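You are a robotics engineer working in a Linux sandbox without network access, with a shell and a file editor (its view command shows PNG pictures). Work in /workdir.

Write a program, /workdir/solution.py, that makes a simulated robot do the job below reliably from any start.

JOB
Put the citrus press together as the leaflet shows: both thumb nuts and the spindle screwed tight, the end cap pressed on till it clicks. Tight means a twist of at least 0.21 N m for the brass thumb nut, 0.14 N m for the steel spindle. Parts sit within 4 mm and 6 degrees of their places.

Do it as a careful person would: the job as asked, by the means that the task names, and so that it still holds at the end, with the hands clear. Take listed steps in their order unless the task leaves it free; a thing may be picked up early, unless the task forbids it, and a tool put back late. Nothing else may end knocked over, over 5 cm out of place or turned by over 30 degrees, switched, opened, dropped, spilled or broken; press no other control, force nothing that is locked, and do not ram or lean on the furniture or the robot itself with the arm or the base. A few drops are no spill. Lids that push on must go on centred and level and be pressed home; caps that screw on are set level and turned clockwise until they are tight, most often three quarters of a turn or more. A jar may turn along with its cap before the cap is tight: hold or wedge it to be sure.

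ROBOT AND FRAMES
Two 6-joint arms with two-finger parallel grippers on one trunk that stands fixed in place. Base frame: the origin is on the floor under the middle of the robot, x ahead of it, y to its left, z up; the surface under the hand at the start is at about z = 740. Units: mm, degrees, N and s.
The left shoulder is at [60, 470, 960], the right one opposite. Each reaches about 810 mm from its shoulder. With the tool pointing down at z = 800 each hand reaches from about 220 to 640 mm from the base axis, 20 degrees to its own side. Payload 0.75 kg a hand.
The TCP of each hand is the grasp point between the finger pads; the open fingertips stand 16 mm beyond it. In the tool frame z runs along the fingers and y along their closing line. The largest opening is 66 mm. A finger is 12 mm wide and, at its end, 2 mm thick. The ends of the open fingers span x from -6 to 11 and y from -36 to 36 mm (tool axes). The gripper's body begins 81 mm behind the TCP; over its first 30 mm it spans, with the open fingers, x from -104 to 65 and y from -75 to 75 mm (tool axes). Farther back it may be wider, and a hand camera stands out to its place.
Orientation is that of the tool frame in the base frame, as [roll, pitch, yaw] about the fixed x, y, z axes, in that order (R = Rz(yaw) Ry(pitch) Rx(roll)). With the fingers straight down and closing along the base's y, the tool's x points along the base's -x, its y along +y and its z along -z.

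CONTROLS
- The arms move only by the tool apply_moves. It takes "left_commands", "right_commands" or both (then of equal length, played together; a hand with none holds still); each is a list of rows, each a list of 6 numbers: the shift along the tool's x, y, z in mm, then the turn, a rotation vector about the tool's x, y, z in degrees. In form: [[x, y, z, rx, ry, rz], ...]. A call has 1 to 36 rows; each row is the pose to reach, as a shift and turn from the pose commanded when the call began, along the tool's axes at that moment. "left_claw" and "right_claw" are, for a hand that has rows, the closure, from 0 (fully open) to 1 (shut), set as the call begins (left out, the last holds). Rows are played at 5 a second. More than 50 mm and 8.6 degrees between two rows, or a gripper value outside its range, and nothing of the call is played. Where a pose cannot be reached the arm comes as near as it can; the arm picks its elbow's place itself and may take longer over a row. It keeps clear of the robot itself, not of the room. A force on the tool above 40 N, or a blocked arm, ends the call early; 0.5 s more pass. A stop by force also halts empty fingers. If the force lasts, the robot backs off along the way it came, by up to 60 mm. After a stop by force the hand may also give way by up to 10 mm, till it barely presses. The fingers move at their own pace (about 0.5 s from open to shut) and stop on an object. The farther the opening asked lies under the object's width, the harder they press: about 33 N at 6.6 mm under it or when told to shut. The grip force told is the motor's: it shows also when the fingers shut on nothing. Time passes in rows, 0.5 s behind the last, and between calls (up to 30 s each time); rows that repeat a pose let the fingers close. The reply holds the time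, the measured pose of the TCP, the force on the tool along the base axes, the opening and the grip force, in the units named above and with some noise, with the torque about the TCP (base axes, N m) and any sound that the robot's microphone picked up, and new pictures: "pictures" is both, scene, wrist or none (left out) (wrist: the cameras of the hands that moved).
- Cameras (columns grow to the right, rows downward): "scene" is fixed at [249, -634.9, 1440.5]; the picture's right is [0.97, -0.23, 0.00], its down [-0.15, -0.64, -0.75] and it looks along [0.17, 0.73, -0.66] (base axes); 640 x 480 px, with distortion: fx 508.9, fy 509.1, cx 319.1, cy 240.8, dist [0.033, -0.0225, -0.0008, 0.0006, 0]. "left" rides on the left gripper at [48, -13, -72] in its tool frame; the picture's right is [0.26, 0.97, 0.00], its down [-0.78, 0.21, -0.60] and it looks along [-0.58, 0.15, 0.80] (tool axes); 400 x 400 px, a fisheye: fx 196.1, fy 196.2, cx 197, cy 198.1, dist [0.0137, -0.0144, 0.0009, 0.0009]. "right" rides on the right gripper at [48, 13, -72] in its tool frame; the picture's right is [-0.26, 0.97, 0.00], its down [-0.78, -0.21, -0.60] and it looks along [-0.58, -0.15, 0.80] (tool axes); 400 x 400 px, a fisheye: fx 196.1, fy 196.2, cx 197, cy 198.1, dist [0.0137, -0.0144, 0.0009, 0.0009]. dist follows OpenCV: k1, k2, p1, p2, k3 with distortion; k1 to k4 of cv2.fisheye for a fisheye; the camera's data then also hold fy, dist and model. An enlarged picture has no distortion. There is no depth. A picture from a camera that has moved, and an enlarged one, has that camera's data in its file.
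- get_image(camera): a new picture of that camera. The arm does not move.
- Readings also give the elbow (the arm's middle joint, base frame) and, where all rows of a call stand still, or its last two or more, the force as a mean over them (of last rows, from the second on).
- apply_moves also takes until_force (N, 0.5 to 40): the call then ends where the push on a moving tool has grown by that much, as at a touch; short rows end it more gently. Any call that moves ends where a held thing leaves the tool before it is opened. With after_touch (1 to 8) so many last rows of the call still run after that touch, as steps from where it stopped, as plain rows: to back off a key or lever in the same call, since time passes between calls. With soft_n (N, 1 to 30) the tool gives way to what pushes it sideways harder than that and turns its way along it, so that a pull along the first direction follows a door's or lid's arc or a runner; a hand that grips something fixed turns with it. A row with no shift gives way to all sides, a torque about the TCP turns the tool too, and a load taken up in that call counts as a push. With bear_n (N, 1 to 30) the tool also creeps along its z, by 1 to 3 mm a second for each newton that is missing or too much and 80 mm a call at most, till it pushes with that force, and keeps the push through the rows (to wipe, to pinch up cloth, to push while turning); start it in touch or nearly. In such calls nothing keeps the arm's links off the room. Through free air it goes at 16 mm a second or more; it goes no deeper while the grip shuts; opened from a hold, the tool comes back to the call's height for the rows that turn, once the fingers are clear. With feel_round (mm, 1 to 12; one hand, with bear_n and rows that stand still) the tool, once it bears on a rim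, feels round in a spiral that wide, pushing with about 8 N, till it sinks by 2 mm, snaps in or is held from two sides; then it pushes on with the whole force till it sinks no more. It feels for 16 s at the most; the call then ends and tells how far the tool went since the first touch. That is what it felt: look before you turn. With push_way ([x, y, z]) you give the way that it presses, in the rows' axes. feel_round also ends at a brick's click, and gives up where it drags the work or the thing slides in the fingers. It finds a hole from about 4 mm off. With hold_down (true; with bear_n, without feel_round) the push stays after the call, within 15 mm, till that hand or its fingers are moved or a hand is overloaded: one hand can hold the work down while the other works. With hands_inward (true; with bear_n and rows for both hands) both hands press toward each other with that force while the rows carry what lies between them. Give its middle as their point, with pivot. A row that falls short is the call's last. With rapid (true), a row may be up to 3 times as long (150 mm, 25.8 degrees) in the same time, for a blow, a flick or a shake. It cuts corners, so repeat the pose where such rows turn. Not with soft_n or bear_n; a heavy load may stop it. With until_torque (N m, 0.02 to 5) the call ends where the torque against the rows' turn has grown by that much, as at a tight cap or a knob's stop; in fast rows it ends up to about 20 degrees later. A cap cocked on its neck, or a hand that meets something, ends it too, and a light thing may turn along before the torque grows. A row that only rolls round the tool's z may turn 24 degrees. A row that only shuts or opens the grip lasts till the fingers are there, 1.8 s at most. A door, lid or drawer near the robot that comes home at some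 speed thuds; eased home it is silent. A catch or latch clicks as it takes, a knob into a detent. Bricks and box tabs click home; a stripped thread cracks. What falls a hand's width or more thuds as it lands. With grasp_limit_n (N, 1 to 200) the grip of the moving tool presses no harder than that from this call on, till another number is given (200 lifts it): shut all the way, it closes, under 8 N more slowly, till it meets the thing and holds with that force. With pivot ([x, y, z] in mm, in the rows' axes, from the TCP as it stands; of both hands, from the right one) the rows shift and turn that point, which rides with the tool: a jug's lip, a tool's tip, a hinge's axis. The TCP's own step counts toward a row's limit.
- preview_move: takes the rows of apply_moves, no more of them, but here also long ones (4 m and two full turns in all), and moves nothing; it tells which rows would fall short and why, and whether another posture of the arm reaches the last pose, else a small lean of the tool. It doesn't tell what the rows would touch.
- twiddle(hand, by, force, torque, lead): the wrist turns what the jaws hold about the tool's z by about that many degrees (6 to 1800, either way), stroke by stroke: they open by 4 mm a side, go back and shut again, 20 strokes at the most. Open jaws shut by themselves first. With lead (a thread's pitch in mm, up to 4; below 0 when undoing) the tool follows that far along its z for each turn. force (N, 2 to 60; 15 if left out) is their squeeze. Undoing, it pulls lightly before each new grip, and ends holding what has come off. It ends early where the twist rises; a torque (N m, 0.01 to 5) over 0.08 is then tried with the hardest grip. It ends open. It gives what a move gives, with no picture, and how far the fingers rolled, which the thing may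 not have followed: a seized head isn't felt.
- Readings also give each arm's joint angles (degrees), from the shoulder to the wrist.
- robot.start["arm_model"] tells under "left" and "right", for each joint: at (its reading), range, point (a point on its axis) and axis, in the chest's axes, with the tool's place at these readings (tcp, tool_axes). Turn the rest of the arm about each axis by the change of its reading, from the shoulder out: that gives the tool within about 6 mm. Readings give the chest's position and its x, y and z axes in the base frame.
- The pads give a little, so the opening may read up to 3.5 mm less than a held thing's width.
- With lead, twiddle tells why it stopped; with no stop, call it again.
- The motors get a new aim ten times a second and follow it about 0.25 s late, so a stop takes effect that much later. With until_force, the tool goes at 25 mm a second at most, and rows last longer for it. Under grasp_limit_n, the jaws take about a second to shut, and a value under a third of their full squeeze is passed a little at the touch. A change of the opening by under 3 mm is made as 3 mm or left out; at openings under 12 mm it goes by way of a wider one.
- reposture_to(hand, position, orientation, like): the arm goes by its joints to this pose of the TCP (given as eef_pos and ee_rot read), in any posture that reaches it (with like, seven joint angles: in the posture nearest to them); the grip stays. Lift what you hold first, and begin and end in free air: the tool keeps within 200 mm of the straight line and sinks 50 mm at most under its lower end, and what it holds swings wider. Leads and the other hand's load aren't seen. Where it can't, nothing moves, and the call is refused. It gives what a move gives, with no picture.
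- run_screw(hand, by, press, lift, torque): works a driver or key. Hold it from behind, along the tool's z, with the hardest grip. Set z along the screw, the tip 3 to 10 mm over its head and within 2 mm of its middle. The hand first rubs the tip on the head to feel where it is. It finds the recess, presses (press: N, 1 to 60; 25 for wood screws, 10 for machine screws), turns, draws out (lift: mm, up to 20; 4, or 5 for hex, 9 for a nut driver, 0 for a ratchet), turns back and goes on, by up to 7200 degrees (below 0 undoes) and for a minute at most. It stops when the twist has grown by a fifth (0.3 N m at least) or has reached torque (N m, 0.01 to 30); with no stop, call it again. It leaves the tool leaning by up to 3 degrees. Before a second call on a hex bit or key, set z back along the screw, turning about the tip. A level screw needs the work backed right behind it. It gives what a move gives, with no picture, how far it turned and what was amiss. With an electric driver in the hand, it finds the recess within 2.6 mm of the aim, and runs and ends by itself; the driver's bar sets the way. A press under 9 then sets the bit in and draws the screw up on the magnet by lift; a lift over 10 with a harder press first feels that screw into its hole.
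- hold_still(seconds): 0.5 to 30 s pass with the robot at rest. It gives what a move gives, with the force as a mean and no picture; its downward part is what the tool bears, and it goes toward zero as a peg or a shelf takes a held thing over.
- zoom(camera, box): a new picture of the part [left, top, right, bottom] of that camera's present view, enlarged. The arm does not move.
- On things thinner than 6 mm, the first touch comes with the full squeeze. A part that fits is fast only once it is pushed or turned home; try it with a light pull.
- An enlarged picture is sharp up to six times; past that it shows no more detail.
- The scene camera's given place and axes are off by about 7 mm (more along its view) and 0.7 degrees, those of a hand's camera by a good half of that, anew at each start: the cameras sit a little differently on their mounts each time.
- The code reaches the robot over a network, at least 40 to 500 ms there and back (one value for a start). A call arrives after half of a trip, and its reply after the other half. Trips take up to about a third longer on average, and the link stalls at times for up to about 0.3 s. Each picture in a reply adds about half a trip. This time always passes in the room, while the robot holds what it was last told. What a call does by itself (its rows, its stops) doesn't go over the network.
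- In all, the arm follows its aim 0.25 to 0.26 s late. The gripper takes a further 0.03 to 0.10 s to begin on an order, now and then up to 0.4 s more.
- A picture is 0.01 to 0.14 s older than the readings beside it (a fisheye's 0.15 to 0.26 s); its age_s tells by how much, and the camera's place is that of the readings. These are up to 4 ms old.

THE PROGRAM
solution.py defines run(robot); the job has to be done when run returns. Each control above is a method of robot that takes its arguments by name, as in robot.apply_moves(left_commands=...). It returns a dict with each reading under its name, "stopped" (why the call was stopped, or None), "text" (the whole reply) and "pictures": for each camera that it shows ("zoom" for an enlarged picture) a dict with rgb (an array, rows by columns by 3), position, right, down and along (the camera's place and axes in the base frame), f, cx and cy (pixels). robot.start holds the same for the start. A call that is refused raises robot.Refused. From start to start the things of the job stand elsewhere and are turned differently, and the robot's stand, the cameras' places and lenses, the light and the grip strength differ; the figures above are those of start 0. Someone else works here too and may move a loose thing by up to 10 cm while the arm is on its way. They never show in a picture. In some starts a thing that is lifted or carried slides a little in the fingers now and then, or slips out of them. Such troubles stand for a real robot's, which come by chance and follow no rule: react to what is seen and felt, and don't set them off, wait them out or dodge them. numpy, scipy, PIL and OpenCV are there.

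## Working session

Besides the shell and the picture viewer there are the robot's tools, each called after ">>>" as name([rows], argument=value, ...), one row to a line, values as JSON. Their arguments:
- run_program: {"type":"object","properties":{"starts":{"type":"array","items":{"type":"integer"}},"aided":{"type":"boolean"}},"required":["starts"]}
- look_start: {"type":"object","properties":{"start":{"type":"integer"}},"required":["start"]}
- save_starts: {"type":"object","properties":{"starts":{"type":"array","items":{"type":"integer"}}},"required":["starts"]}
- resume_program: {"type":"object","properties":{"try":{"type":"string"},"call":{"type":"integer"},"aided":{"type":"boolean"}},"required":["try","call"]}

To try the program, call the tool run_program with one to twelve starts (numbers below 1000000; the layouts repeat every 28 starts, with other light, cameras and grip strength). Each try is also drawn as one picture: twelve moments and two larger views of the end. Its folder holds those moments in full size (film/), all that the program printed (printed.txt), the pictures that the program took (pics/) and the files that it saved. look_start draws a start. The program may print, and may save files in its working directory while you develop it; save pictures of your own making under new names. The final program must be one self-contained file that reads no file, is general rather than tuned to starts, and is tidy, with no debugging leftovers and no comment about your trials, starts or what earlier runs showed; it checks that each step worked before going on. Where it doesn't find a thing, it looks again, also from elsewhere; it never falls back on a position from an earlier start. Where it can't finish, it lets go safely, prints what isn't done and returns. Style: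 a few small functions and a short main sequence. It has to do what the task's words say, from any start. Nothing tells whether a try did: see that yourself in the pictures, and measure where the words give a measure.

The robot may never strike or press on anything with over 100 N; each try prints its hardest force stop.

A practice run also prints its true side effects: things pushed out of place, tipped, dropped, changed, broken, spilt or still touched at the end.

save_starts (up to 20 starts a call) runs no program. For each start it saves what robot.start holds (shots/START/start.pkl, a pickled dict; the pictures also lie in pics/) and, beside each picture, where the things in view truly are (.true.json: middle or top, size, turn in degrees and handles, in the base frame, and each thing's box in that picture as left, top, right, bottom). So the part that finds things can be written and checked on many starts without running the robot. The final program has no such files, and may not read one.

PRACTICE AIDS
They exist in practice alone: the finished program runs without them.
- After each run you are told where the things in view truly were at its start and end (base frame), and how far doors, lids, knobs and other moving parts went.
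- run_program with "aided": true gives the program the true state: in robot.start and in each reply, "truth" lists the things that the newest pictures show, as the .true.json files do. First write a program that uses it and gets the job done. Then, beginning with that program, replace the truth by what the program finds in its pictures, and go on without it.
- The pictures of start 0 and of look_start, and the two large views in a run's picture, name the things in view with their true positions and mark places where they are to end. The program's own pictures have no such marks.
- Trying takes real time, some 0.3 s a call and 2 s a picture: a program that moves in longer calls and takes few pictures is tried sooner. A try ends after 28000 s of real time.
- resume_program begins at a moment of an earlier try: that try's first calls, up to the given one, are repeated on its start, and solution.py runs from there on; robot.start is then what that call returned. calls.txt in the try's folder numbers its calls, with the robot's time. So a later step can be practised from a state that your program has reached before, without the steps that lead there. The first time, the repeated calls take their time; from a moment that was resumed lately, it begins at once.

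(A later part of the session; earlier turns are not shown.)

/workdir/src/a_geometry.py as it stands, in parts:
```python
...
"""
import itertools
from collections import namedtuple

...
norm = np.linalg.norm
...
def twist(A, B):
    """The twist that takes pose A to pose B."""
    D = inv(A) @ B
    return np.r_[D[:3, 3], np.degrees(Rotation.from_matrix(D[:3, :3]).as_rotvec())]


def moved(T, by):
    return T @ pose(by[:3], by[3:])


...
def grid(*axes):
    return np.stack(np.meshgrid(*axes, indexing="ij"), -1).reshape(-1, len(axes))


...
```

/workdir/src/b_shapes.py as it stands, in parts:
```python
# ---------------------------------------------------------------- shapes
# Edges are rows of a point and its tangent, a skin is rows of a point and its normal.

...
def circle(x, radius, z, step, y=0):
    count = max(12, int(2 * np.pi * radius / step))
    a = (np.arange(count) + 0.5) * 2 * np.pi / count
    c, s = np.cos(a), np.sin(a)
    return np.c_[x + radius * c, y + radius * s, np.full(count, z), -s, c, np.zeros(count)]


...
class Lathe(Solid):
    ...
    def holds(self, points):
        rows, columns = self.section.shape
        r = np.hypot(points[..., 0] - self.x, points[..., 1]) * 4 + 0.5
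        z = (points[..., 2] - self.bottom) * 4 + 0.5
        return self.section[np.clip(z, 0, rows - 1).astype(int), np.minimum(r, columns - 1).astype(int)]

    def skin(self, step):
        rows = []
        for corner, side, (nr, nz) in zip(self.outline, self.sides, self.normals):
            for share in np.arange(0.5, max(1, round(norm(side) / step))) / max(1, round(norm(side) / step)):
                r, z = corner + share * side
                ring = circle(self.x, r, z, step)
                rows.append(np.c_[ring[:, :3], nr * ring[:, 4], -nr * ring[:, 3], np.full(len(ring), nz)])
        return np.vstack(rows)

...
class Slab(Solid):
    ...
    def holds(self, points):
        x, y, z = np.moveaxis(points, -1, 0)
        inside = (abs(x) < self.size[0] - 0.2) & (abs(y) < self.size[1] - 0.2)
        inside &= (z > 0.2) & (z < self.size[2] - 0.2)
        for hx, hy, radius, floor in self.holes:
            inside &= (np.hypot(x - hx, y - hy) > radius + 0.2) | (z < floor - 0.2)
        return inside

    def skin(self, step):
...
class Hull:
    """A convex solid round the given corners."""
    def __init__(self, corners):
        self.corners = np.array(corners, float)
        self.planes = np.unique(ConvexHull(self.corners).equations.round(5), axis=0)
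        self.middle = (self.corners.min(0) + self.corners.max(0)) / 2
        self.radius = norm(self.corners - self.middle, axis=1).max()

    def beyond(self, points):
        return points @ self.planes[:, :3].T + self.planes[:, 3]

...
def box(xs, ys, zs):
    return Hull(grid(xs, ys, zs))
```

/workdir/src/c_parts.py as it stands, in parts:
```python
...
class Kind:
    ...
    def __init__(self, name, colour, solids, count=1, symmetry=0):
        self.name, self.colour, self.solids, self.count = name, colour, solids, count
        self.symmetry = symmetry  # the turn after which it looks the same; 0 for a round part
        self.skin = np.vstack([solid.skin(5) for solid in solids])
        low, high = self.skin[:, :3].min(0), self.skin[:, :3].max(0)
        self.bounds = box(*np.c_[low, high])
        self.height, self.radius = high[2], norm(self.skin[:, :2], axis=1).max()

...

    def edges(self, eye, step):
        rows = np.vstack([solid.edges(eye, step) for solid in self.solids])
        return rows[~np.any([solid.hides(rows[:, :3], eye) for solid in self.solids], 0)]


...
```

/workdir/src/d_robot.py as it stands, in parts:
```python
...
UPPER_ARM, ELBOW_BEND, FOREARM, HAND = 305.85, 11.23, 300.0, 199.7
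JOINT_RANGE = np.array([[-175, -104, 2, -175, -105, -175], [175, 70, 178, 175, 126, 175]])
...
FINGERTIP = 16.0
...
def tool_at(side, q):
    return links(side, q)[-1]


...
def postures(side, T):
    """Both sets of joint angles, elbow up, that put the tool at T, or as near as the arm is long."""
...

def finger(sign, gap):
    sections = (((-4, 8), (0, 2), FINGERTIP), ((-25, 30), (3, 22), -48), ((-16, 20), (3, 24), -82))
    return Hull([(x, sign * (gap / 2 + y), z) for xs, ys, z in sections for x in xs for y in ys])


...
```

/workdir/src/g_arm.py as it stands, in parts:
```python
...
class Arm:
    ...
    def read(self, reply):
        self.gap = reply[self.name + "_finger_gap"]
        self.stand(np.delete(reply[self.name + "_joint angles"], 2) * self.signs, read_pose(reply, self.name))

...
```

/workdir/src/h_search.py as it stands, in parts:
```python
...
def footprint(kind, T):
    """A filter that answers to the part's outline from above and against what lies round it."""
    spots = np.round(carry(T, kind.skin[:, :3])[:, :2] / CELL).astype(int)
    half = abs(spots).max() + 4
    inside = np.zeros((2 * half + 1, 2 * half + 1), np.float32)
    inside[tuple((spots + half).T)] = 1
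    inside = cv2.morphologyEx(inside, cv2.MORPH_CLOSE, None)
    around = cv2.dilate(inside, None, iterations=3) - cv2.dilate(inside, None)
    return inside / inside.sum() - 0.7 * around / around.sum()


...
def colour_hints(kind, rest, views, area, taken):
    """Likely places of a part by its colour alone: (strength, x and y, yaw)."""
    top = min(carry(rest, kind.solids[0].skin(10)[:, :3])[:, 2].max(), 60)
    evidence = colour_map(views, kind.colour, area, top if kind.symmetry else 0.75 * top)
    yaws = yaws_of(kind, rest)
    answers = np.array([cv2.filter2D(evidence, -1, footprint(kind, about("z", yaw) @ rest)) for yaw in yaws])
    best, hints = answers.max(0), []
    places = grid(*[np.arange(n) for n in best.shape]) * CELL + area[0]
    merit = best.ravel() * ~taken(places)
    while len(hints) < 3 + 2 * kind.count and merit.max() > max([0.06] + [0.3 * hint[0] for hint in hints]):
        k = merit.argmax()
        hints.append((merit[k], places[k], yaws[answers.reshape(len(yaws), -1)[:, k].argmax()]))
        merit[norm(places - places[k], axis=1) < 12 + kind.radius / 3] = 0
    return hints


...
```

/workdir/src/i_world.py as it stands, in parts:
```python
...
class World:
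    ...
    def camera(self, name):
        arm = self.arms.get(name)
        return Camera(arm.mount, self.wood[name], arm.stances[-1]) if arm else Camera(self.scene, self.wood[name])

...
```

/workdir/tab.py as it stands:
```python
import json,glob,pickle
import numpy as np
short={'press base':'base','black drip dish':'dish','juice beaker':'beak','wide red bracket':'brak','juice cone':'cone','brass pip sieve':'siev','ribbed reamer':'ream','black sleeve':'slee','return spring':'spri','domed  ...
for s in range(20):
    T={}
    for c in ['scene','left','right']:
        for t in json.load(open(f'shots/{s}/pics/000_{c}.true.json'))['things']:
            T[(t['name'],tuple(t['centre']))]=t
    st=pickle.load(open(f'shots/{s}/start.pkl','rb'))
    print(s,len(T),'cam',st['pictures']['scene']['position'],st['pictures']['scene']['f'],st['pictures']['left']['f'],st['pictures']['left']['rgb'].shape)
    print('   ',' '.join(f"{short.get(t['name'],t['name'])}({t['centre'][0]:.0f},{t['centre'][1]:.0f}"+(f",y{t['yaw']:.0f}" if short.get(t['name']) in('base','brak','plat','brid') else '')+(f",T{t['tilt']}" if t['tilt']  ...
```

```bash
cd /workdir && cat dev/lib.py dev/show.py dev/calib.py dev/u2.py dev/e5.py dev/exp.py mont.py; ls runs runs/008_start3 | head -60
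```

```text
import glob,pickle,time,sys,os
exec(''.join(open(f).read() for f in sorted(glob.glob('/workdir/src/[a-y]_*.py'))))
exec(open('/workdir/dev/show.py').read())
np.set_printoptions(precision=2,suppress=True,linewidth=200)
class Fake:
    def __init__(s,start): s.start=start
NAMES={'press base':BASE,'black drip dish':DISH,'juice beaker':BEAKER,'wide red bracket':BRACKET,'juice cone':CONE,'brass pip sieve':SIEVE,'ribbed reamer':REAMER,'black sleeve':SLEEVE,'return spring':SPRING,'domed press plate':PLATE,'narrow red bridge':BRIDGE,'black handwheel':WHEEL,'brass thumb nut':NUT,'steel spindle':SPINDLE}
def truth(s):
    import json
    T={}
    for c in ['scene','left','right']:
        for t in json.load(open(f'/workdir/shots/{s%28}/pics/000_{c}.true.json'))['things']: T[(t['name'],tuple(t['centre']))]=t
    return [(NAMES[t['name']],shift(*t['centre'][:2],t['foot_top_z'][0])@about('z',t['yaw'])) for t in T.values() if t['name'] in NAMES]
def overlay(view,things,scale=1,robot=False,others=None,col=(0,255,0),im=None):
    if im is None: im=cv2.resize(np.uint8(np.clip(view.image,0,255)),None,fx=scale,fy=scale,interpolation=cv2.INTER_CUBIC)
    C=inv(view.camera.pose)
    for t in things:
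        E=view.edges_of(t.kind,C@t.pose,[o for o in (others or things) if o is not t],3)
        for a in view.project(carry(C@t.pose,E[:,:3])): im[int((a[1]+.5)*scale),int((a[0]+.5)*scale)]=col
    if robot:
        for T,h in view.robot_pieces:
            on=abs(h.beyond(h.corners))<.01
            for i,j in itertools.combinations(range(len(h.corners)),2):
                if (on[i]&on[j]).sum()>=2:
                    P=carry(C@T,segment(h.corners[i],h.corners[j],1.)[:,:3]);u=view.project(P[P[:,2]>5])
                    for a in u[view.shows(u)]: im[int((a[1]+.5)*scale),int((a[0]+.5)*scale)]=(0,255,255)
    return im
def sheet(ims,cols,out,cell=None):
    if cell: ims=[cv2.resize(i,None,fx=cell/max(i.shape[:2]),fy=cell/max(i.shape[:2]),interpolation=cv2.INTER_AREA) if max(i.shape[:2])!=cell else i for i in ims]
    h=max(i.shape[0] for i in ims);w=max(i.shape[1] for i in ims);R=(len(ims)+cols-1)//cols
    S=np.zeros((h*R,w*cols,3),np.uint8)
    for k,i in enumerate(ims): S[k//cols*h:k//cols*h+i.shape[0],k%cols*w:k%cols*w+i.shape[1]]=i
    cv2.imwrite(out,S[...,::-1])
def label(im,text,y=16):
    cv2.putText(im,text,(4,y),0,.5,(0,0,0),3);cv2.putText(im,text,(4,y),0,.5,(255,255,255),1);return im
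def boot(v,base):
    best=None
    for a in range(-8,9,2):
        C=v.camera.pose;M=inv(C)@base.pose
        sight=unit(M[:3,3]);M=pose(turn=sight*a)@M
        X=transfer(M);D=X@spread(10,(4,4,1.5))@X.T
        for rep in range(2):
            s=fit(v,BASE,M,D,[])
            if s is None: break
            M=s.pose;D=X@spread(10,1)@X.T
        if s and (best is None or s.found>best.found): best=s
    return best
def calibrated(path,S,skip=(CONE,)):
    start,L=pickle.load(open(path,'rb'));w=World(Fake(start));seen=set();V=[]
    for k,T in truth(S):
        if k not in skip: t=Thing(k);w.things.append(t);w.settle(t,T,.4,.4)
    base=[t for t in w.things if t.kind is BASE][0]
    for name,k,cmd,r in L:
        if name=='zoom':
            v=w.view(k['camera'],r['pictures']['zoom']);v.name=k['camera'];V.append(v)
            if k['camera'] not in seen:
                s=boot(v,base)
                if s is None or s.found<.5 or s.count<200: continue
                w.belief.measure(v.camera,base,s.pose,s.weight);seen.add(k['camera'])
            for t in sorted(w.things,key=lambda t:-t.kind.radius): w.refine(v,t,.5)
        elif name!='get_image':
            for a in w.arms.values(): a.read(r)
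    return w,V
def ortho(v,z,x0,x1,y0,y1,res):
    xs,ys=np.arange(x1,x0,-res),np.arange(y1,y0,-res)
    u=v.project(carry(inv(v.camera.pose),grid(xs,ys,[z]))).reshape(len(xs),len(ys),2)
    return cv2.remap(v.image,np.float32(u),None,cv2.INTER_LINEAR),v.shows(u)
exec(open('/workdir/dev/lib.py').read());exec(open('/workdir/dev/calib.py').read())
for S in (3,8):
    w,V=calibrated(f'runs/008_start{S}/log.pkl',S)
    views=[];
    for cam in('scene','left','right'):
        vs=[v for v in V if v.name==cam];vs=vs[:-1] if cam=='scene' else vs[2:8]+vs[9:15];views+=vs
        w.wood[cam][:]=wood_tint([v.image for v in vs]);print(w.wood[cam],end='')
    T=truth(S);got=[];print()
    for k in [BASE,RACK,BRACKET,BRIDGE,PLATE,DISH,WHEEL,SIEVE,BEAKER,CONE,REAMER,SLEEVE,NUT,CAP,SPRING,SPINDLE]:
        t0=time.time();c=candidates(k,views,WHOLE_TABLE,got,odd=False)
        if c[0][0]<.4: c=candidates(k,views,WHOLE_TABLE,got,odd=True)
        def err(P):
            m=carry(P,k.bounds.middle);d=[norm(m[:2]-Q[:2,3]) for kk,Q in T if kk is k]
            return '%.0f'%min(d) if d else '(%.0f,%.0f)'%tuple(m[:2])
        print(k.name,'%.1fs'%(time.time()-t0),' '.join('%.2f:%s'%(m,err(P)) for m,P in c[:5]),'tilt %.0f z %.1f'%(angle(c[0][1][:3,2],UP),c[0][1][2,3]))
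        for m,P in c[:k.count]: t=Thing(k);t.local=P;got.append(t)
def aim(p,t,spin):
    d=np.array(t,float)-p
    return tool(p,np.degrees(np.arctan2(d[1],d[0])),np.degrees(np.arctan2(np.hypot(d[0],d[1]),-d[2])),spin)
def go(g,h,T):
    q=ik(h,T);s=-SIDE[h];a=q*[s,1,1,s,1,s];t=g.r['time_s'];q0=readq(g.r,h)
    g.cmd[h]=T
    try: g.call('reposture_to',hand=h,position=[float(v) for v in T[:3,3]],orientation=[float(v) for v in Rotation.from_matrix(T[:3,:3]).as_euler('xyz',degrees=True)],like=[float(v) for v in (*a[:2],0,*a[2:])])
    except g.robot.Refused as e: print('refused',h,q.round(),e);return
    if g.talk: print(h,'dq',abs(q-q0).max().round(),'dt',round(g.r['time_s']-t,1),'err',(readq(g.r,h)-q).round(1))
    g.call('hold_still',seconds=.5)
def basezoom(g,h,B):
    p=g.pic(h);u=pix(p,B+[0,0,70]);w=np.clip(196*190/np.linalg.norm(B-p['position']),40,120);u=np.clip(u,w,399-w)
    g.zoom(h,[*(u-w),*(u+w)])
def run(robot):
    g=Rig(robot);g.talk=False
    B=np.array([t for t in robot.start['truth'] if t['name']=='press base'][0]['centre'],float);B[2]=760
    park={h:aim((270,350*s,1080),(370,0,900),0) for h,s in SIDE.items()}
    g.talk=True
    for h in SIDE: go(g,h,park[h])
    g.talk=False
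    p=g.pic('scene')
    for x in(360,620):
        for y in(-350,-115,115,350):
            U=np.array([pix(p,(x+a,y+b,z)) for a in(-140,140) for b in(-130,130) for z in(740,790)]);a,b=np.clip(U.min(0),0,[639,479]),np.clip(U.max(0),0,[639,479])
            if min(b-a)>20: g.zoom('scene',[*a,*b])
    u=pix(p,B+[0,0,90]);w=p['f']*200/np.linalg.norm(B-p['position']);g.zoom('scene',[*np.maximum(u-[w,.75*w],0),*np.minimum(u+[w,.75*w],[639,479])])
    for h,s in SIDE.items():
        basezoom(g,h,B)
        for T in(tool((440,290*s,1065),-10*s,0,0),tool((470,90*s,1065),-30*s,15,0)):
            go(g,h,T);basezoom(g,h,B)
            for y in(20,110):
                for x in(45,135,225): g.zoom(h,[x,y,x+130,y+130])
        for p,off,spin in(((330,130,1070),(0,0,0),80),((380,260,1040),(-60,-100,0),170),((520,280,1050),(60,120,0),-70),((330,300,1050),(80,0,0),-20)):
            go(g,h,aim(np.array(p)*[1,s,1],B+np.array(off)*[1,s,1],spin*s));basezoom(g,h,B)
        g.talk=True;go(g,h,park[h]);g.talk=False
    g.save()
LOG=[]
class Rig:
    def __init__(s,robot):
        s.robot=robot;s.r=robot.start
        s.cmd={h:readpose(s.r,h) for h in SIDE}
    def call(s,name,**k):
        r=getattr(s.robot,name)(**k)
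        if 'left_eef_pos' in r: s.r=r
        LOG.append((name,k,{h:s.cmd[h].copy() for h in SIDE},r if 'left_eef_pos' in r else {**s.r,**r}))
        if r.get('stopped'): print(name,'stopped',r['stopped'])
        return r
    def play(s,h,poses,claw=None,**k):
        for i in range(0,len(poses),36):
            part=poses[i:i+36];B=inv(s.cmd[h])
            rows=[[float(v) for v in (*(B@T)[:3,3],*rvec((B@T)[:3,:3]))] for T in part]
            s.cmd[h]=part[-1]
            if claw is not None: k[h+'_claw']=claw
            r=s.call('apply_moves',**{h+'_commands':rows},**k)
            if r['stopped']: s.cmd[h]=readpose(r,h);break
        return r
    def joint(s,h,T,**k):
        a,b=ik(h,s.cmd[h]),ik(h,T)
        for n in range(1,200):
            P=[fk(h,a+(b-a)*i/n) for i in range(n+1)]
            D=[inv(x)@y for x,y in zip(P,P[1:])]
            if max(np.linalg.norm(d[:3,3]) for d in D)<40 and max(np.linalg.norm(rvec(d[:3,:3])) for d in D)<8: break
        return s.play(h,P[1:]+[T],**k)
    def line(s,h,T,step=30,hold=1,**k):
        A=s.cmd[h];v=rvec(A[:3,:3].T@T[:3,:3]);d=T[:3,3]-A[:3,3]
        n=int(max(np.linalg.norm(d)/step,np.linalg.norm(v)/8))+1
        return s.play(h,[frame(A[:3,3]+d*i/n,A[:3,:3]@rot(v*i/n)) for i in range(1,n+1)]+[T]*hold,**k)
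    def sync(s,h,T):
        s.cmd[h]=T
        return s.call('reposture_to',hand=h,position=[float(v) for v in T[:3,3]],orientation=[float(v) for v in Rotation.from_matrix(T[:3,:3]).as_euler('xyz',degrees=True)])
    def pic(s,c): return s.call('get_image',camera=c)['pictures'][c]
    def zoom(s,c,box): return s.call('zoom',camera=c,box=[int(v) for v in box])['pictures']['zoom']
    def save(s):
        pickle.dump((s.robot.start,LOG),open('log.pkl','wb'))
def pix(p,X):
    v=np.array([p['right'],p['down'],p['along']])@(np.asarray(X)-p['position'])
    if p.get('model')=='fisheye':
        r=np.hypot(v[0],v[1]);return np.array([p['cx'],p['cy']])+p['f']*np.arctan2(r,v[2])*v[:2]/r
    return np.array([p['cx'],p['cy']])+p['f']*v[:2]/v[2]
import sys
from PIL import Image
def mont(files,out,cols=2,scale=1.0):
    ims=[Image.open(f).convert('RGB') for f in files]
    ims=[i.resize((int(i.width*scale),int(i.height*scale)),Image.LANCZOS) for i in ims]
    w=max(i.width for i in ims);h=max(i.height for i in ims)
    rows=(len(ims)+cols-1)//cols
    M=Image.new('RGB',(w*cols,h*rows))
    for k,i in enumerate(ims): M.paste(i,((k%cols)*w,(k//cols)*h))
    M.save(out)
if __name__=='__main__':
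    mont(sys.argv[4:],sys.argv[1],int(sys.argv[2]),float(sys.argv[3]))
runs:
002_start0
003_start0
004_start0
004_start1
005_start1
006_start0
006_start2
007_start1
008_start3
008_start8

runs/008_start3:
calls.txt
film
film.png
log.pkl
pics
printed.txt
solution.py
```

View /workdir/start0/pics/000_scene.png

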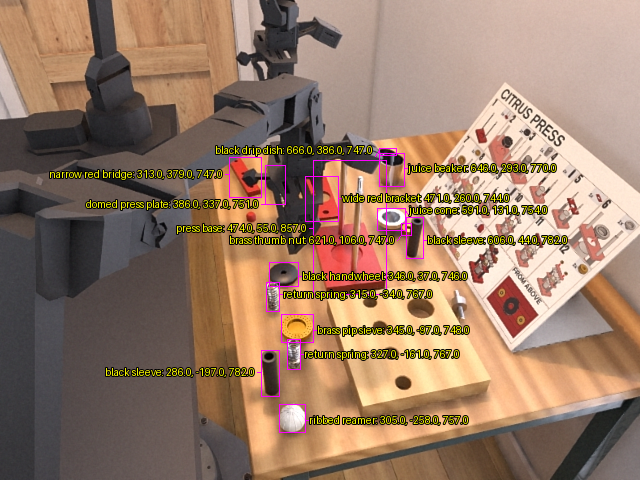

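```bash
cd /workdir && python3 tab.py | head -70; head -c 1500 runs/008_start3/calls.txt; cat dev/kin.py | head -40
```

```text
0 16 cam [ 249.  -634.9 1440.5] 508.9 196.1 (400, 400, 3)
    base(474,55,y87) dish(666,386) beak(646,293) brak(471,260,y88) cone(591,131) siev(345,-97) ream(305,-258) slee(286,-197) spri(327,-161) slee(606,44) spri(315,-34) plat(386,337,y-90) brid(313,379,y101) whee(346,37) nut(621,106) nut(376,173)
1 16 cam [ 249.8  814.9 1405.1] 491.0 196.1 (400, 400, 3)
    base(449,123,y-88) dish(628,314) beak(708,296) brak(539,308,y-92) cone(352,-39) siev(295,-163) ream(314,-246) slee(642,-131) spri(519,-287) slee(548,-28) spri(385,-222) plat(381,322,y-88) brid(299,342,y-78) whee(336,193) nut(357,115) nut(546,162)
2 16 cam [ 175.4 -773.8 1461.4] 567.6 196.1 (400, 400, 3)
    base(533,0,y-169) dish(728,284) beak(652,179) brak(493,217,y-80) cone(376,-14) siev(325,-184) ream(352,-364) slee(629,-230) spri(286,-314) slee(336,-268) spri(391,-172) plat(388,186,y-83) brid(289,225,y-70) whee(430,-116) nut(294,7) nut(287,-84)
3 16 cam [-307.7  726.4 2261.1] 635.0 196.1 (400, 400, 3)
    base(599,124,y-161) dish(655,445) beak(745,404) brak(530,370,y-90) cone(325,-68,T4,F[738.0, 772.0]) siev(367,-88) ream(328,-203) slee(382,65) spri(446,87) slee(415,-229) spri(640,12) plat(439,348,y-83) brid(345,309,y-89) whee(438,205) nut(712,258) nut(604,329)
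4 16 cam [ 134.9  733.  1364.5] 511.5 196.1 (400, 400, 3)
    base(566,-73,y9) dish(692,280) beak(600,151) brak(480,220,y-90) cone(313,-208,F[756.0, 785.0]) siev(292,-205) ream(428,-111) slee(663,-321) spri(546,23) slee(639,-216) spri(275,-378) plat(388,236,y-101) brid(294,256,y75) whee(354,56) nut(384,-17) nut(438,94)
5 16 cam [ 228.3 -626.4 1571.8] 542.1 196.1 (400, 400, 3)
    base(483,-44,y-87) dish(612,225) beak(595,-20) brak(522,145,y97) cone(608,-125) siev(353,-89) ream(289,-262) slee(358,-402) spri(343,-322) slee(689,-133) spri(366,-168) plat(394,192,y-90) brid(274,137,y93) whee(303,0) nut(647,80) nut(381,29)
6 16 cam [-411.3  874.9 2156.4] 635.0 196.1 (400, 400, 3)
    base(455,92,y-98) dish(629,190) beak(662,416) brak(499,315,y-88) cone(368,-50) siev(299,65) ream(287,-20) slee(621,113) spri(601,47) slee(338,-257) spri(628,-30) plat(387,316,y-98) brid(270,282,y-87) whee(300,-136) nut(478,437) nut(294,133)
7 16 cam [ 140.5  722.6 1497.2] 527.5 196.1 (400, 400, 3)
    base(548,-44,y-141) dish(508,339) beak(628,247) brak(504,199,y103) cone(370,-361) siev(339,-167) ream(315,-293) slee(362,-9) spri(639,-330) slee(638,-211) spri(385,-69) plat(388,220,y-90) brid(304,184,y70) whee(303,-41) nut(332,45) nut(591,108)
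8 16 cam [ 247.6  718.  1349.2] 504.1 196.1 (400, 400, 3)
    base(480,-21,y-88) dish(636,261) beak(645,71) brak(504,268,y-111) cone(638,-267,T43,F[718.0, 792.0]) siev(336,-172) ream(367,-395) slee(614,-22) spri(336,-74) slee(552,-388) spri(624,-117) plat(377,183,y-85) brid(309,229,y-92) whee(287,16) nut(353,-26) nut(251,211)
9 16 cam [  77.3 -725.  1462.5] 516.5 196.1 (400, 400, 3)
    base(489,-74,y-89) dish(652,109) beak(622,19) brak(506,129,y-81) cone(334,-84) siev(351,-323) ream(310,-404) slee(625,-173) spri(645,-97) slee(294,-216) spri(344,-241) plat(377,162,y-75) brid(282,111,y98) whee(255,-110) nut(360,-177) nut(352,-10)
10 16 cam [ 315.1  687.6 1486.4] 503.3 196.1 (400, 400, 3)
    base(559,53,y168) dish(585,285) beak(585,182) brak(474,228,y-91) cone(596,-116) siev(466,-86) ream(296,-6) slee(398,-106) spri(410,-2) slee(656,-195) spri(321,-361) plat(393,267,y-88) brid(289,281,y-113) whee(319,-139) nut(415,63) nut(524,-131)
11 16 cam [ -351.7 -1802.7  2010.6] 635.0 196.1 (400, 400, 3)
    base(608,-78,y-92) dish(443,51) beak(483,-68) brak(554,216,y-126) cone(368,-412) siev(366,-239) ream(367,-309) slee(338,-134) spri(432,-308) slee(628,-278,F[745.0, 830.0]) spri(432,-206) plat(423,189,y-87) brid(358,168,y-91) whee(400,-449) nut(560,71) nut(445,-149)
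12 16 cam [  52.3 -721.  1379. ] 603.5 196.1 (400, 400, 3)
    base(452,31,y-96) dish(585,213) beak(339,128) brak(490,296,y-85) cone(322,-352) siev(270,-139) ream(271,-274) slee(546,15) spri(325,-110) slee(600,-230) spri(376,-92) plat(353,264,y-90) brid(272,199,y-92) whee(307,40) nut(336,-43) nut(485,166)
13 16 cam [ 349.6  714.4 1413.7] 475.7 196.1 (400, 400, 3)
    base(480,-20,y-90) dish(569,321) beak(607,-57) brak(569,202,y-170) cone(332,-157) siev(297,6) ream(355,-286) slee(496,-143) spri(638,-229) slee(283,-239) spri(637,-172) plat(412,200,y108) brid(312,156,y-102) whee(337,-380) nut(343,-114) nut(371,-16)
14 16 cam [  90.  -612.3 1947.8] 635.0 196.1 (400, 400, 3)
    base(500,97,y178) dish(645,324) beak(619,241) brak(504,354,y82) cone(304,10) siev(317,131) ream(365,-254) slee(309,-169) spri(352,-109) slee(660,-243) spri(308,-234) plat(377,331,y-95) brid(296,371,y-92) whee(358,12) nut(527,-16) nut(526,202)
15 16 cam [ 152.2 -789.  1357. ] 578.2 196.1 (400, 400, 3)
    base(447,-7,y-98) dish(534,273) beak(532,163) brak(610,21,y116) cone(320,-213,F[749.0, 778.0]) siev(320,-216) ream(323,-128) slee(642,-240) spri(562,-109) slee(348,-353) spri(395,-359) plat(406,203,y-86) brid(327,227,y-101) whee(269,-24) nut(342,-45) nut(267,46)
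16 16 cam [ 269.2  779.7 1404.2] 540.8 196.1 (400, 400, 3)
    base(461,-34,y-90) dish(628,287) beak(585,-10) brak(534,222,y-91) cone(662,-284) siev(276,-176) ream(343,-364) slee(363,24) spri(646,-167) slee(567,-87) spri(373,-243) plat(394,155,y-99) brid(285,259,y-93) whee(338,-89) nut(537,90) nut(288,-21)
17 16 cam [ 160.9 1066.4 1700.6] 635.0 196.1 (400, 400, 3)
    base(480,75,y-89) dish(601,135) beak(641,286) brak(459,272,y-89) cone(649,-230,T42,F[722.0, 789.0]) siev(326,-132) ream(267,-272) slee(549,-111,F[745.0, 830.0]) spri(615,70) slee(646,7) spri(295,-67) plat(629,400,y-27) brid(310,339,y-65) whee(311,31) nut(319,136) nut(546,290)
18 16 cam [ 219.6 -839.8 1402.2] 560.7 196.1 (400, 400, 3)
    base(531,-34,y-179) dish(664,101) beak(503,263) brak(480,120,y-90) cone(631,-224) siev(326,-398) ream(331,-114) slee(660,-333) spri(364,-458) slee(284,-470) spri(362,-225) plat(396,165,y85) brid(312,176,y-103) whee(291,-252) nut(282,-46) nut(381,-89)
19 16 cam [ 122.6  746.5 1357.7] 496.5 196.1 (400, 400, 3)
    base(540,-32,y32) dish(479,365) beak(626,127) brak(503,202,y-110) cone(635,-220,T42,F[717.0, 794.0]) siev(324,-227) ream(280,-326) slee(288,-378) spri(283,-38) slee(741,-252) spri(358,-298) plat(334,310,y-40) brid(298,100,y116) whee(367,-121) nut(416,100) nut(620,246)
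1 2.4 s reposture_to
2 3.5 s hold_still
3 6.3 s reposture_to
4 7.5 s hold_still
5 7.6 s get_image
6 7.8 s zoom
7 8.0 s zoom
8 8.2 s zoom
9 8.4 s zoom
10 8.6 s zoom
11 8.8 s zoom
12 9.0 s zoom
13 9.2 s zoom
14 9.4 s zoom
15 9.6 s get_image
16 9.8 s zoom
17 12.2 s reposture_to
18 13.3 s hold_still
19 13.4 s get_image
20 13.6 s zoom
21 13.8 s zoom
22 14.0 s zoom
23 14.2 s zoom
24 14.4 s zoom
25 14.6 s zoom
26 14.8 s zoom
27 16.4 s reposture_to
28 17.5 s hold_still
29 17.7 s get_image
30 17.9 s zoom
31 18.1 s zoom
32 18.2 s zoom
33 18.4 s zoom
34 18.6 s zoom
35 18.9 s zoom
36 19.0 s zoom
37 21.1 s reposture_to
38 22.2 s hold_still
39 22.3 s get_image
40 22.5 s zoom
41 25.2 s reposture_to
42 26.3 s hold_still
43 26.4 s get_image
44 26.6 s zoom
45 28.4 s reposture_to
46 29.5 s hold_still
47 29.6 s get_image
48 29.8 s zoom
49 31.8 s reposture_to
50 32.9 s hold_still
51 33.1 s get_image
52 33.2 s zoom
53 36.0 s reposture_to
54 37.2 s hold_still
55 37.3 s get_image
56 37.5 s zoom
57 39.9 s reposture_to
58 41.0 s hold_still
59 41.2 s get_image
60 41.4 s zoom
61 41.6 s zoom
62 41.8 s zoom
63 42.0 s zoom
64 42.1 s zoom
65 42.4 s zoom
66 42.5 s zoom
67 44.2 s reposture_to
68 45.3 s hold_still
69 45.4 s get_image
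70 45.6 s zoom
71 45.8 s zoom
72 46.0 s zoom
73 46.2 s zoom
74 46.4 s zoom
75 46.6 s zoom
76 46.8 s zoom
77 49.2 s reposture_to
78 50.3 s hold_still
79 50.4 s get_image
80 50.6 s zoom
81 53.3 s reposture_to
82 54.5 s hold_still
83 54.6 s get_image
84 54.8 s zoom
85 56.9 s reposturimport numpy as np, cv2, pickle, time
from scipy.spatial.transform import Rotation
SIDE={'left':1,'right':-1}
def rot(v): return Rotation.from_rotvec(np.radians(np.asarray(v,float))).as_matrix()
def rvec(R): return np.degrees(Rotation.from_matrix(R).as_rotvec())
def rz(a): return rot([0,0,a])
def ry(a): return rot([0,a,0])
def rx(a): return rot([a,0,0])
def frame(p=(0,0,0),R=np.eye(3)):
    T=np.eye(4);T[:3,:3]=R;T[:3,3]=p;return T
inv=np.linalg.inv
L1,OFF,L2,L3=305.85,11.23,300.0,199.7
def shoulder(h): return np.array([60,470*SIDE[h],960.])
def fk(h,q):
    R=rz(q[0]);p=shoulder(h)+R@ry(q[1]+OFF)@[0,0,L1]
    R=R@ry(q[1]+q[2]);p=p+R@[0,0,L2]
    R=R@rz(q[3])@ry(q[4])@rz(q[5])
    return frame(p+R@[0,0,L3],R)
def ik(h,T):
    w=T[:3,3]-L3*T[:3,2]-shoulder(h);d=np.linalg.norm(w)
    c=(d*d-L1*L1-L2*L2)/(2*L1*L2)
    if abs(c)>1: return None
    e=np.arccos(c);az=np.degrees(np.arctan2(w[1],w[0]))
    a=np.degrees(np.arctan2(np.hypot(w[0],w[1]),w[2])-np.arctan2(L2*np.sin(e),L1+L2*c))
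    q2,q4=a-OFF,np.degrees(e)+OFF
    M=(rz(az)@ry(q2+q4)).T@T[:3,:3]
    return np.array([az,q2,q4,*np.degrees([np.arctan2(M[1,2],M[0,2]),np.arccos(np.clip(M[2,2],-1,1)),np.arctan2(M[2,1],-M[2,0])])])
def readpose(r,h): return frame(r[h+'_eef_pos'],Rotation.from_euler('xyz',r[h+'_ee_rot'],degrees=True).as_matrix())
def readq(r,h):
    a=np.array(r[h+'_joint angles'])[[0,1,3,4,5,6]];s=-SIDE[h]
    return a*[s,1,1,s,1,s]
def tool(p,yaw=0,tilt=0,spin=0):
    "fingers lean toward azimuth yaw by tilt; spin 0: camera on the underside"
    return frame(p,rz(yaw)@ry(180-tilt)@rz(spin))
```

```bash
cd /workdir && cat runs/008_start3/printed.txt | head -20; python3 - <<'E'
import pickle
for s in range(20):
    st=pickle.load(open(f'shots/{s}/start.pkl','rb'))
    print(s,st['left_eef_pos'],st['left_ee_rot'],st['right_eef_pos'],st['right_ee_rot'])
st,L=pickle.load(open('runs/008_start3/log.pkl','rb'))
print(st.keys()); print(st['truth'][0]); 
for n,k,c,r in L[:8]: print(n,k,[ (a,b['rgb'].shape) for a,b in r.get('pictures',{}).items()],len(r.get('truth',[])))
print(L[0][3]['text'])
print([(j['range']) for j in st['arm_model']['left']['joints']] if 'joints' in st['arm_model']['left'] else st['arm_model']['left'])
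E
```

```text
left dq 122.0 dt 2.4 err [-0.3  0.6 -0.1  0.7  0.2 -0.1]
right dq 159.0 dt 2.8 err [ 0.4  0.4 -0.2 -0.7 -0.1  0.5]
left dq 148.0 dt 3.1 err [-0.4 -0.   0.9  0.6 -0.4 -0.6]
right dq 49.0 dt 2.2 err [ 0.4  0.2  0.9 -0.4 -0.6  0.5]
0 [367.2, 196.9, 1015.3] [179.5, -0.7, 179.9] [339.8, -92.7, 967.7] [-179.2, -0.5, -179.7]
1 [349.0, 229.5, 1029.0] [179.4, -0.6, 179.8] [342.8, -80.7, 995.4] [-179.4, -0.7, -179.8]
2 [341.3, 87.0, 967.8] [179.2, -0.6, 179.8] [368.6, -196.0, 1028.2] [-179.5, -0.6, -179.7]
3 [411.9, 350.6, 1043.6] [179.6, -0.8, 179.9] [348.7, -46.7, 966.9] [-179.1, -0.6, -179.8]
4 [344.6, 75.6, 1031.6] [179.2, -0.5, 179.8] [373.1, -186.0, 1003.4] [-179.4, -0.6, -179.9]
5 [351.1, 17.0, 965.8] [179.2, -0.6, 179.7] [422.2, -424.1, 1005.2] [-179.9, -0.9, -180.0]
6 [408.6, 260.0, 1041.8] [179.5, -0.8, 179.9] [342.6, -81.0, 1024.4] [-179.1, -0.5, -179.8]
7 [350.3, 32.2, 966.6] [179.1, -0.6, 179.7] [366.1, -345.8, 1040.9] [-179.9, -0.8, -179.9]
8 [336.0, 108.9, 1012.9] [179.2, -0.5, 179.8] [451.6, -344.8, 1039.7] [-179.7, -0.8, 180.0]
9 [349.3, 45.6, 999.5] [179.1, -0.6, 179.7] [349.1, -230.0, 1085.1] [-179.4, -0.6, -179.8]
10 [275.4, 85.6, 1053.4] [179.3, -0.5, 179.7] [317.3, -155.0, 1021.8] [-179.5, -0.5, -179.9]
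11 [351.3, 0.3, 966.4] [179.1, -0.6, 179.6] [367.3, -410.4, 1012.9] [-179.9, -0.8, -179.9]
12 [332.0, 120.4, 1001.4] [179.3, -0.5, 179.8] [313.5, -162.1, 1074.2] [-179.4, -0.5, -179.8]
13 [278.4, 75.0, 1048.0] [179.3, -0.5, 179.8] [321.6, -266.3, 1092.0] [-179.6, -0.7, -179.9]
14 [307.1, 175.6, 1087.6] [179.3, -0.5, 179.9] [345.7, -67.6, 967.1] [-179.2, -0.5, -179.7]
15 [277.7, 77.9, 1061.8] [179.3, -0.5, 179.8] [351.6, -225.3, 1022.0] [-179.5, -0.4, -179.8]
16 [350.2, 35.7, 966.9] [179.2, -0.5, 179.7] [337.1, -246.8, 1024.5] [-179.5, -0.5, -179.8]
17 [268.7, 106.0, 1070.3] [179.2, -0.5, 179.9] [275.3, -85.2, 1070.7] [-179.2, -0.5, -179.7]
18 [351.0, 16.4, 966.6] [179.1, -0.6, 179.7] [427.4, -398.3, 1080.4] [-179.7, -0.7, 180.0]
19 [346.7, 63.6, 1001.7] [179.2, -0.5, 179.9] [354.4, -267.3, 1044.8] [-179.5, -0.7, -179.9]
dict_keys(['stopped', 'text', 'time_s', 'left_eef_pos', 'left_ee_rot', 'left_ft_force', 'left_ft_torque', 'left_finger_gap', 'left_grasp_force', 'left_joint angles', 'left_elbow', 'right_eef_pos', 'right_ee_rot', 'right_ft_force', 'right_ft_torque', 'right_finger_gap', 'right_grasp_force', 'right_joint angles', 'right_elbow', 'chest position', 'chest axes', 'truth', 'pictures', 'arm_model'])
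{'name': 'press base', 'centre': [599.0, 124.0, 857.0], 'size': [170.0, 110.0, 235.0], 'yaw': -161.0, 'tilt': 0, 'foot_top_z': [740.0, 975.0]}
reposture_to {'hand': 'left', 'position': [270.0, 350.0, 1080.0], 'orientation': [180.0, 63.687695146297735, 105.94539590092286], 'like': [-17.957263204586493, -34.78171065789368, 0.0, 138.6393085321748, 63.94992958818742, 85.66357273010713, -103.32430614805939]} [] 16
hold_still {'seconds': 0.5} [] 16
reposture_to {'hand': 'right', 'position': [270.0, -350.0, 1080.0], 'orientation': [-180.0, 63.687695146297735, -105.94539590092286], 'like': [-17.957263204586493, -34.78171065789368, 0.0, 138.6393085321748, 63.94992958818742, 85.66357273010713, -103.32430614805939]} [] 16
hold_still {'seconds': 0.5} [] 16
get_image {'camera': 'scene'} [('scene', (480, 640, 3))] 16
zoom {'camera': 'scene', 'box': [386, 154, 516, 263]} [('zoom', (480, 640, 3))] 16
zoom {'camera': 'scene', 'box': [328, 190, 462, 309]} [('zoom', (480, 640, 3))] 16
zoom {'camera': 'scene', 'box': [264, 229, 404, 358]} [('zoom', (480, 640, 3))] 16
time_s: 2.4
left_eef_pos: [269.5, 350.2, 1077.4]
left_ee_rot: [-178.4, 63.1, 106.8]
left_ft_force: [2.5, 2.2, 2.2]
left_ft_torque: [-0.02, 0.09, -0.09]
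left_finger_gap: 65.9
left_grasp_force: 0.0
left_joint angles: [-17.7, -34.2, 0.0, 138.5, 63.2, 85.9, -103.2]
left_elbow: [-53.9, 434.0, 1241.9]
right_eef_pos: [349.0, -46.6, 966.8]
right_ee_rot: [-179.2, -0.5, -179.7]
right_ft_force: [1.4, 2.0, 0.7]
right_ft_torque: [-0.08, 0.07, 0.01]
right_finger_gap: 65.9
right_grasp_force: 0.2
right_joint angles: [55.7, 33.8, 0.0, 58.1, 0.0, 89.2, 55.4]
right_elbow: [181.8, -291.0, 1176.0]
chest position: [-0.1, 0.2, 960.1]
chest axes: [[1.0, 0.0, 0.0], [0.0, 1.0, 0.0], [0.0, 0.0, 1.0]]
{'at': [18.8, 2.96, 0.0, 89.57, -0.08, 88.38, 18.65], 'range': [[-175.0, 175.0], [-104.0, 70.0], [0.0, 0.0], [2.0, 178.0], [-175.0, 175.0], [-105.0, 126.0], [-175.0, 175.0]], 'point': [[60.0, 470.0, -48.0], [60.0, 470.0, 0.0], [60.0, 470.0, 0.0], [131.0, 445.8, 296.5], [320.1, 381.4, 287.7], [414.7, 349.2, 283.3], [413.1, 349.9, 178.6]], 'axis': [[0.0, 0.0, -1.0], [0.3223, 0.9466, 0.0], [0.0, 0.0, 0.0], [0.3223, 0.9466, 0.0], [-0.9457, 0.322, 0.0441], [0.3224, 0.9466, 0.0015], [0.0146, -0.0065, 0.9999]], 'slides': [False, False, False, False, False, False, False], 'tcp': [411.8, 350.5, 83.6], 'tool_axes': [[-0.9999, 0.0019, 0.0138], [0.002, 1.0, 0.0065], [-0.0138, 0.0065, -0.9999]]}
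```

```bash
cd /workdir && cp -r src /tmp/src_old && python3 - <<'E'
import re
def sub(f,a,b,n=1):
    s=open(f).read(); assert s.count(a)>=1,(f,a); open(f,'w').write(s.replace(a,b) if n==0 else s.replace(a,b,n))
f='src/b_shapes.py'
sub(f,"# Edges are rows of a point and its tangent, a skin is rows of a point and its normal.","# Edges are rows of a point and its tangent; a skin is points all over the surface.")
s=open(f).read()
a=s.index("    def skin(self, step):\n        rows = []\n        for corner"); b=s.index("    def edges(self, eye, step):\n        eye = eye -")
s=s[:a]+'''    def skin(self, step):
        spots = [corner + share * side for corner, side in zip(self.outline, self.sides)
                 for share in np.arange(0, 0.99, 1 / np.ceil(norm(side) / step))]
        return np.vstack([circle(self.x, r, z, step)[:, :3] for r, z in spots])

'''+s[b:]
a=s.index("    def skin(self, step):\n        low, rows"); b=s.index("    def edges(self, eye, step):\n        corners = grid")
s=s[:a]+'''    def skin(self, step):
        low = self.size * [-1, -1, 0]
        points = grid(*[np.linspace(a, b, int((b - a) / step) + 2) for a, b in zip(low, self.size)])
        points = points[((points == low) | (points == self.size)).any(1)]
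        return points[self.holds(np.clip(points, low + 1, self.size - 1))]

'''+s[b:]
s=s.replace('''        self.radius = norm(self.corners - self.middle, axis=1).max()
''','''        self.radius = norm(self.corners - self.middle, axis=1).max()
        self.skin = np.vstack([np.linspace(a, b, int(norm(a - b) / 20) + 2)
                               for a, b in itertools.combinations(self.corners, 2)])
''')
open(f,'w').write(s)
f='src/c_parts.py'
sub(f,"self.skin[:, :3].min(0), self.skin[:, :3].max(0)","self.skin.min(0), self.skin.max(0)")
f='src/h_search.py'
sub(f,"kind.skin[:, :3]","kind.skin"); sub(f,"skin(10)[:, :3]","skin(10)")
f='src/d_robot.py'
s=open(f).read()
a=s.index("def finger(sign, gap):")
s=s[:a]+'''def ease(q):
    """How far the joints are from their stops, from a stretched elbow and from a straight wrist."""
    return min(*(q - JOINT_RANGE[0]), *(JOINT_RANGE[1] - q), q[2] - ELBOW_BEND - 10, abs(q[4]))


def straight(side, q, T, step=15):
    """Joint angles along the straight way from q to the tool pose T; None if the arm cannot go it."""
    start, path = tool_at(side, q), [q]
    way = twist(start, T)
    count = int(max(norm(way[:3]) / step, norm(way[3:]) / 4)) + 1
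    for k in range(count):
        path.append(min(postures(side, moved(start, way * (k + 1) / count)), key=lambda q: norm(q - path[-1])))
    smooth = abs(np.diff(path, axis=0)).max() < 15 + step / 2
    return path[1:] if smooth and min(map(ease, path[1:])) > -6 else None


def finger(sign, gap):
    sections = (((-3, 11), (0, 2), FINGERTIP), ((-24, 32), (3, 22), -48), ((-16, 20), (3, 24), -82))
    return Hull([(x, sign * (gap / 2 + y), z) for xs, ys, z in sections for x in xs for y in ys])


@functools.cache
def gripper(side, gap):
    """The hand as convex pieces in the tool's frame: two fingers, rail, motor, lever and camera."""
    lever = [(x, y, z) for x, z in ((-104, -96), (-111, -128), (-62, -118), (-30, -125), (-30, -150)) for y in (-25, 25)]
    return [finger(1, gap), finger(-1, gap), box((-16, 20), (-75, 75), (-104, -81)),
            box((-32, 30), (-28, 28), (-165, -95)), Hull(lever), box((20, 68), (-side * 27, -side), (-92, -68))]
'''
open(f,'w').write(s)
sub('src/a_geometry.py',"import itertools\n","import functools\nimport itertools\n")
E
python3 --version; python3 - <<'E'
import pickle,numpy as np
st,L=pickle.load(open('/workdir/runs/008_start3/log.pkl','rb'))
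for n,k,c,r in L:
    if n=='zoom' and k['camera']=='left': p=r['pictures']['zoom'];print(k,p['rgb'].shape,p['f'],p['cx'],p['cy'],r.keys());break
E
ls runs/005_start1/pics | head -50
```

```text
Python 3.13.15
{'camera': 'left', 'box': [241, 34, 372, 166]} (400, 400, 3) 202.4 -34.2 433.8 dict_keys(['stopped', 'text', 'time_s', 'left_eef_pos', 'left_ee_rot', 'left_ft_force', 'left_mean force', 'left_ft_torque', 'left_finger_gap', 'left_grasp_force', 'left_joint angles', 'left_elbow', 'right_eef_pos', 'right_ee_rot', 'right_ft_force', 'right_mean force', 'right_ft_torque', 'right_finger_gap', 'right_grasp_force', 'right_joint angles', 'right_elbow', 'chest position', 'chest axes', 'truth', 'pictures', '1.03 times; it has an f, cx and cy of its own'])
000_left.json
000_left.png
000_right.json
000_right.png
000_scene.json
000_scene.png
005_zoom.json
005_zoom.png
006_zoom.json
006_zoom.png
007_zoom.json
007_zoom.png
008_zoom.json
008_zoom.png
009_zoom.json
009_zoom.png
010_zoom.json
010_zoom.png
011_zoom.json
011_zoom.png
012_zoom.json
012_zoom.png
013_zoom.json
013_zoom.png
014_zoom.json
014_zoom.png
015_zoom.json
015_zoom.png
016_zoom.json
016_zoom.png
017_zoom.json
017_zoom.png
018_zoom.json
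018_zoom.png
019_zoom.json
019_zoom.png
020_zoom.json
020_zoom.png
021_zoom.json
021_zoom.png
026_left.json
026_left.png
027_zoom.json
027_zoom.png
033_left.json
033_left.png
034_zoom.json
034_zoom.png
039_right.json
039_right.png
```

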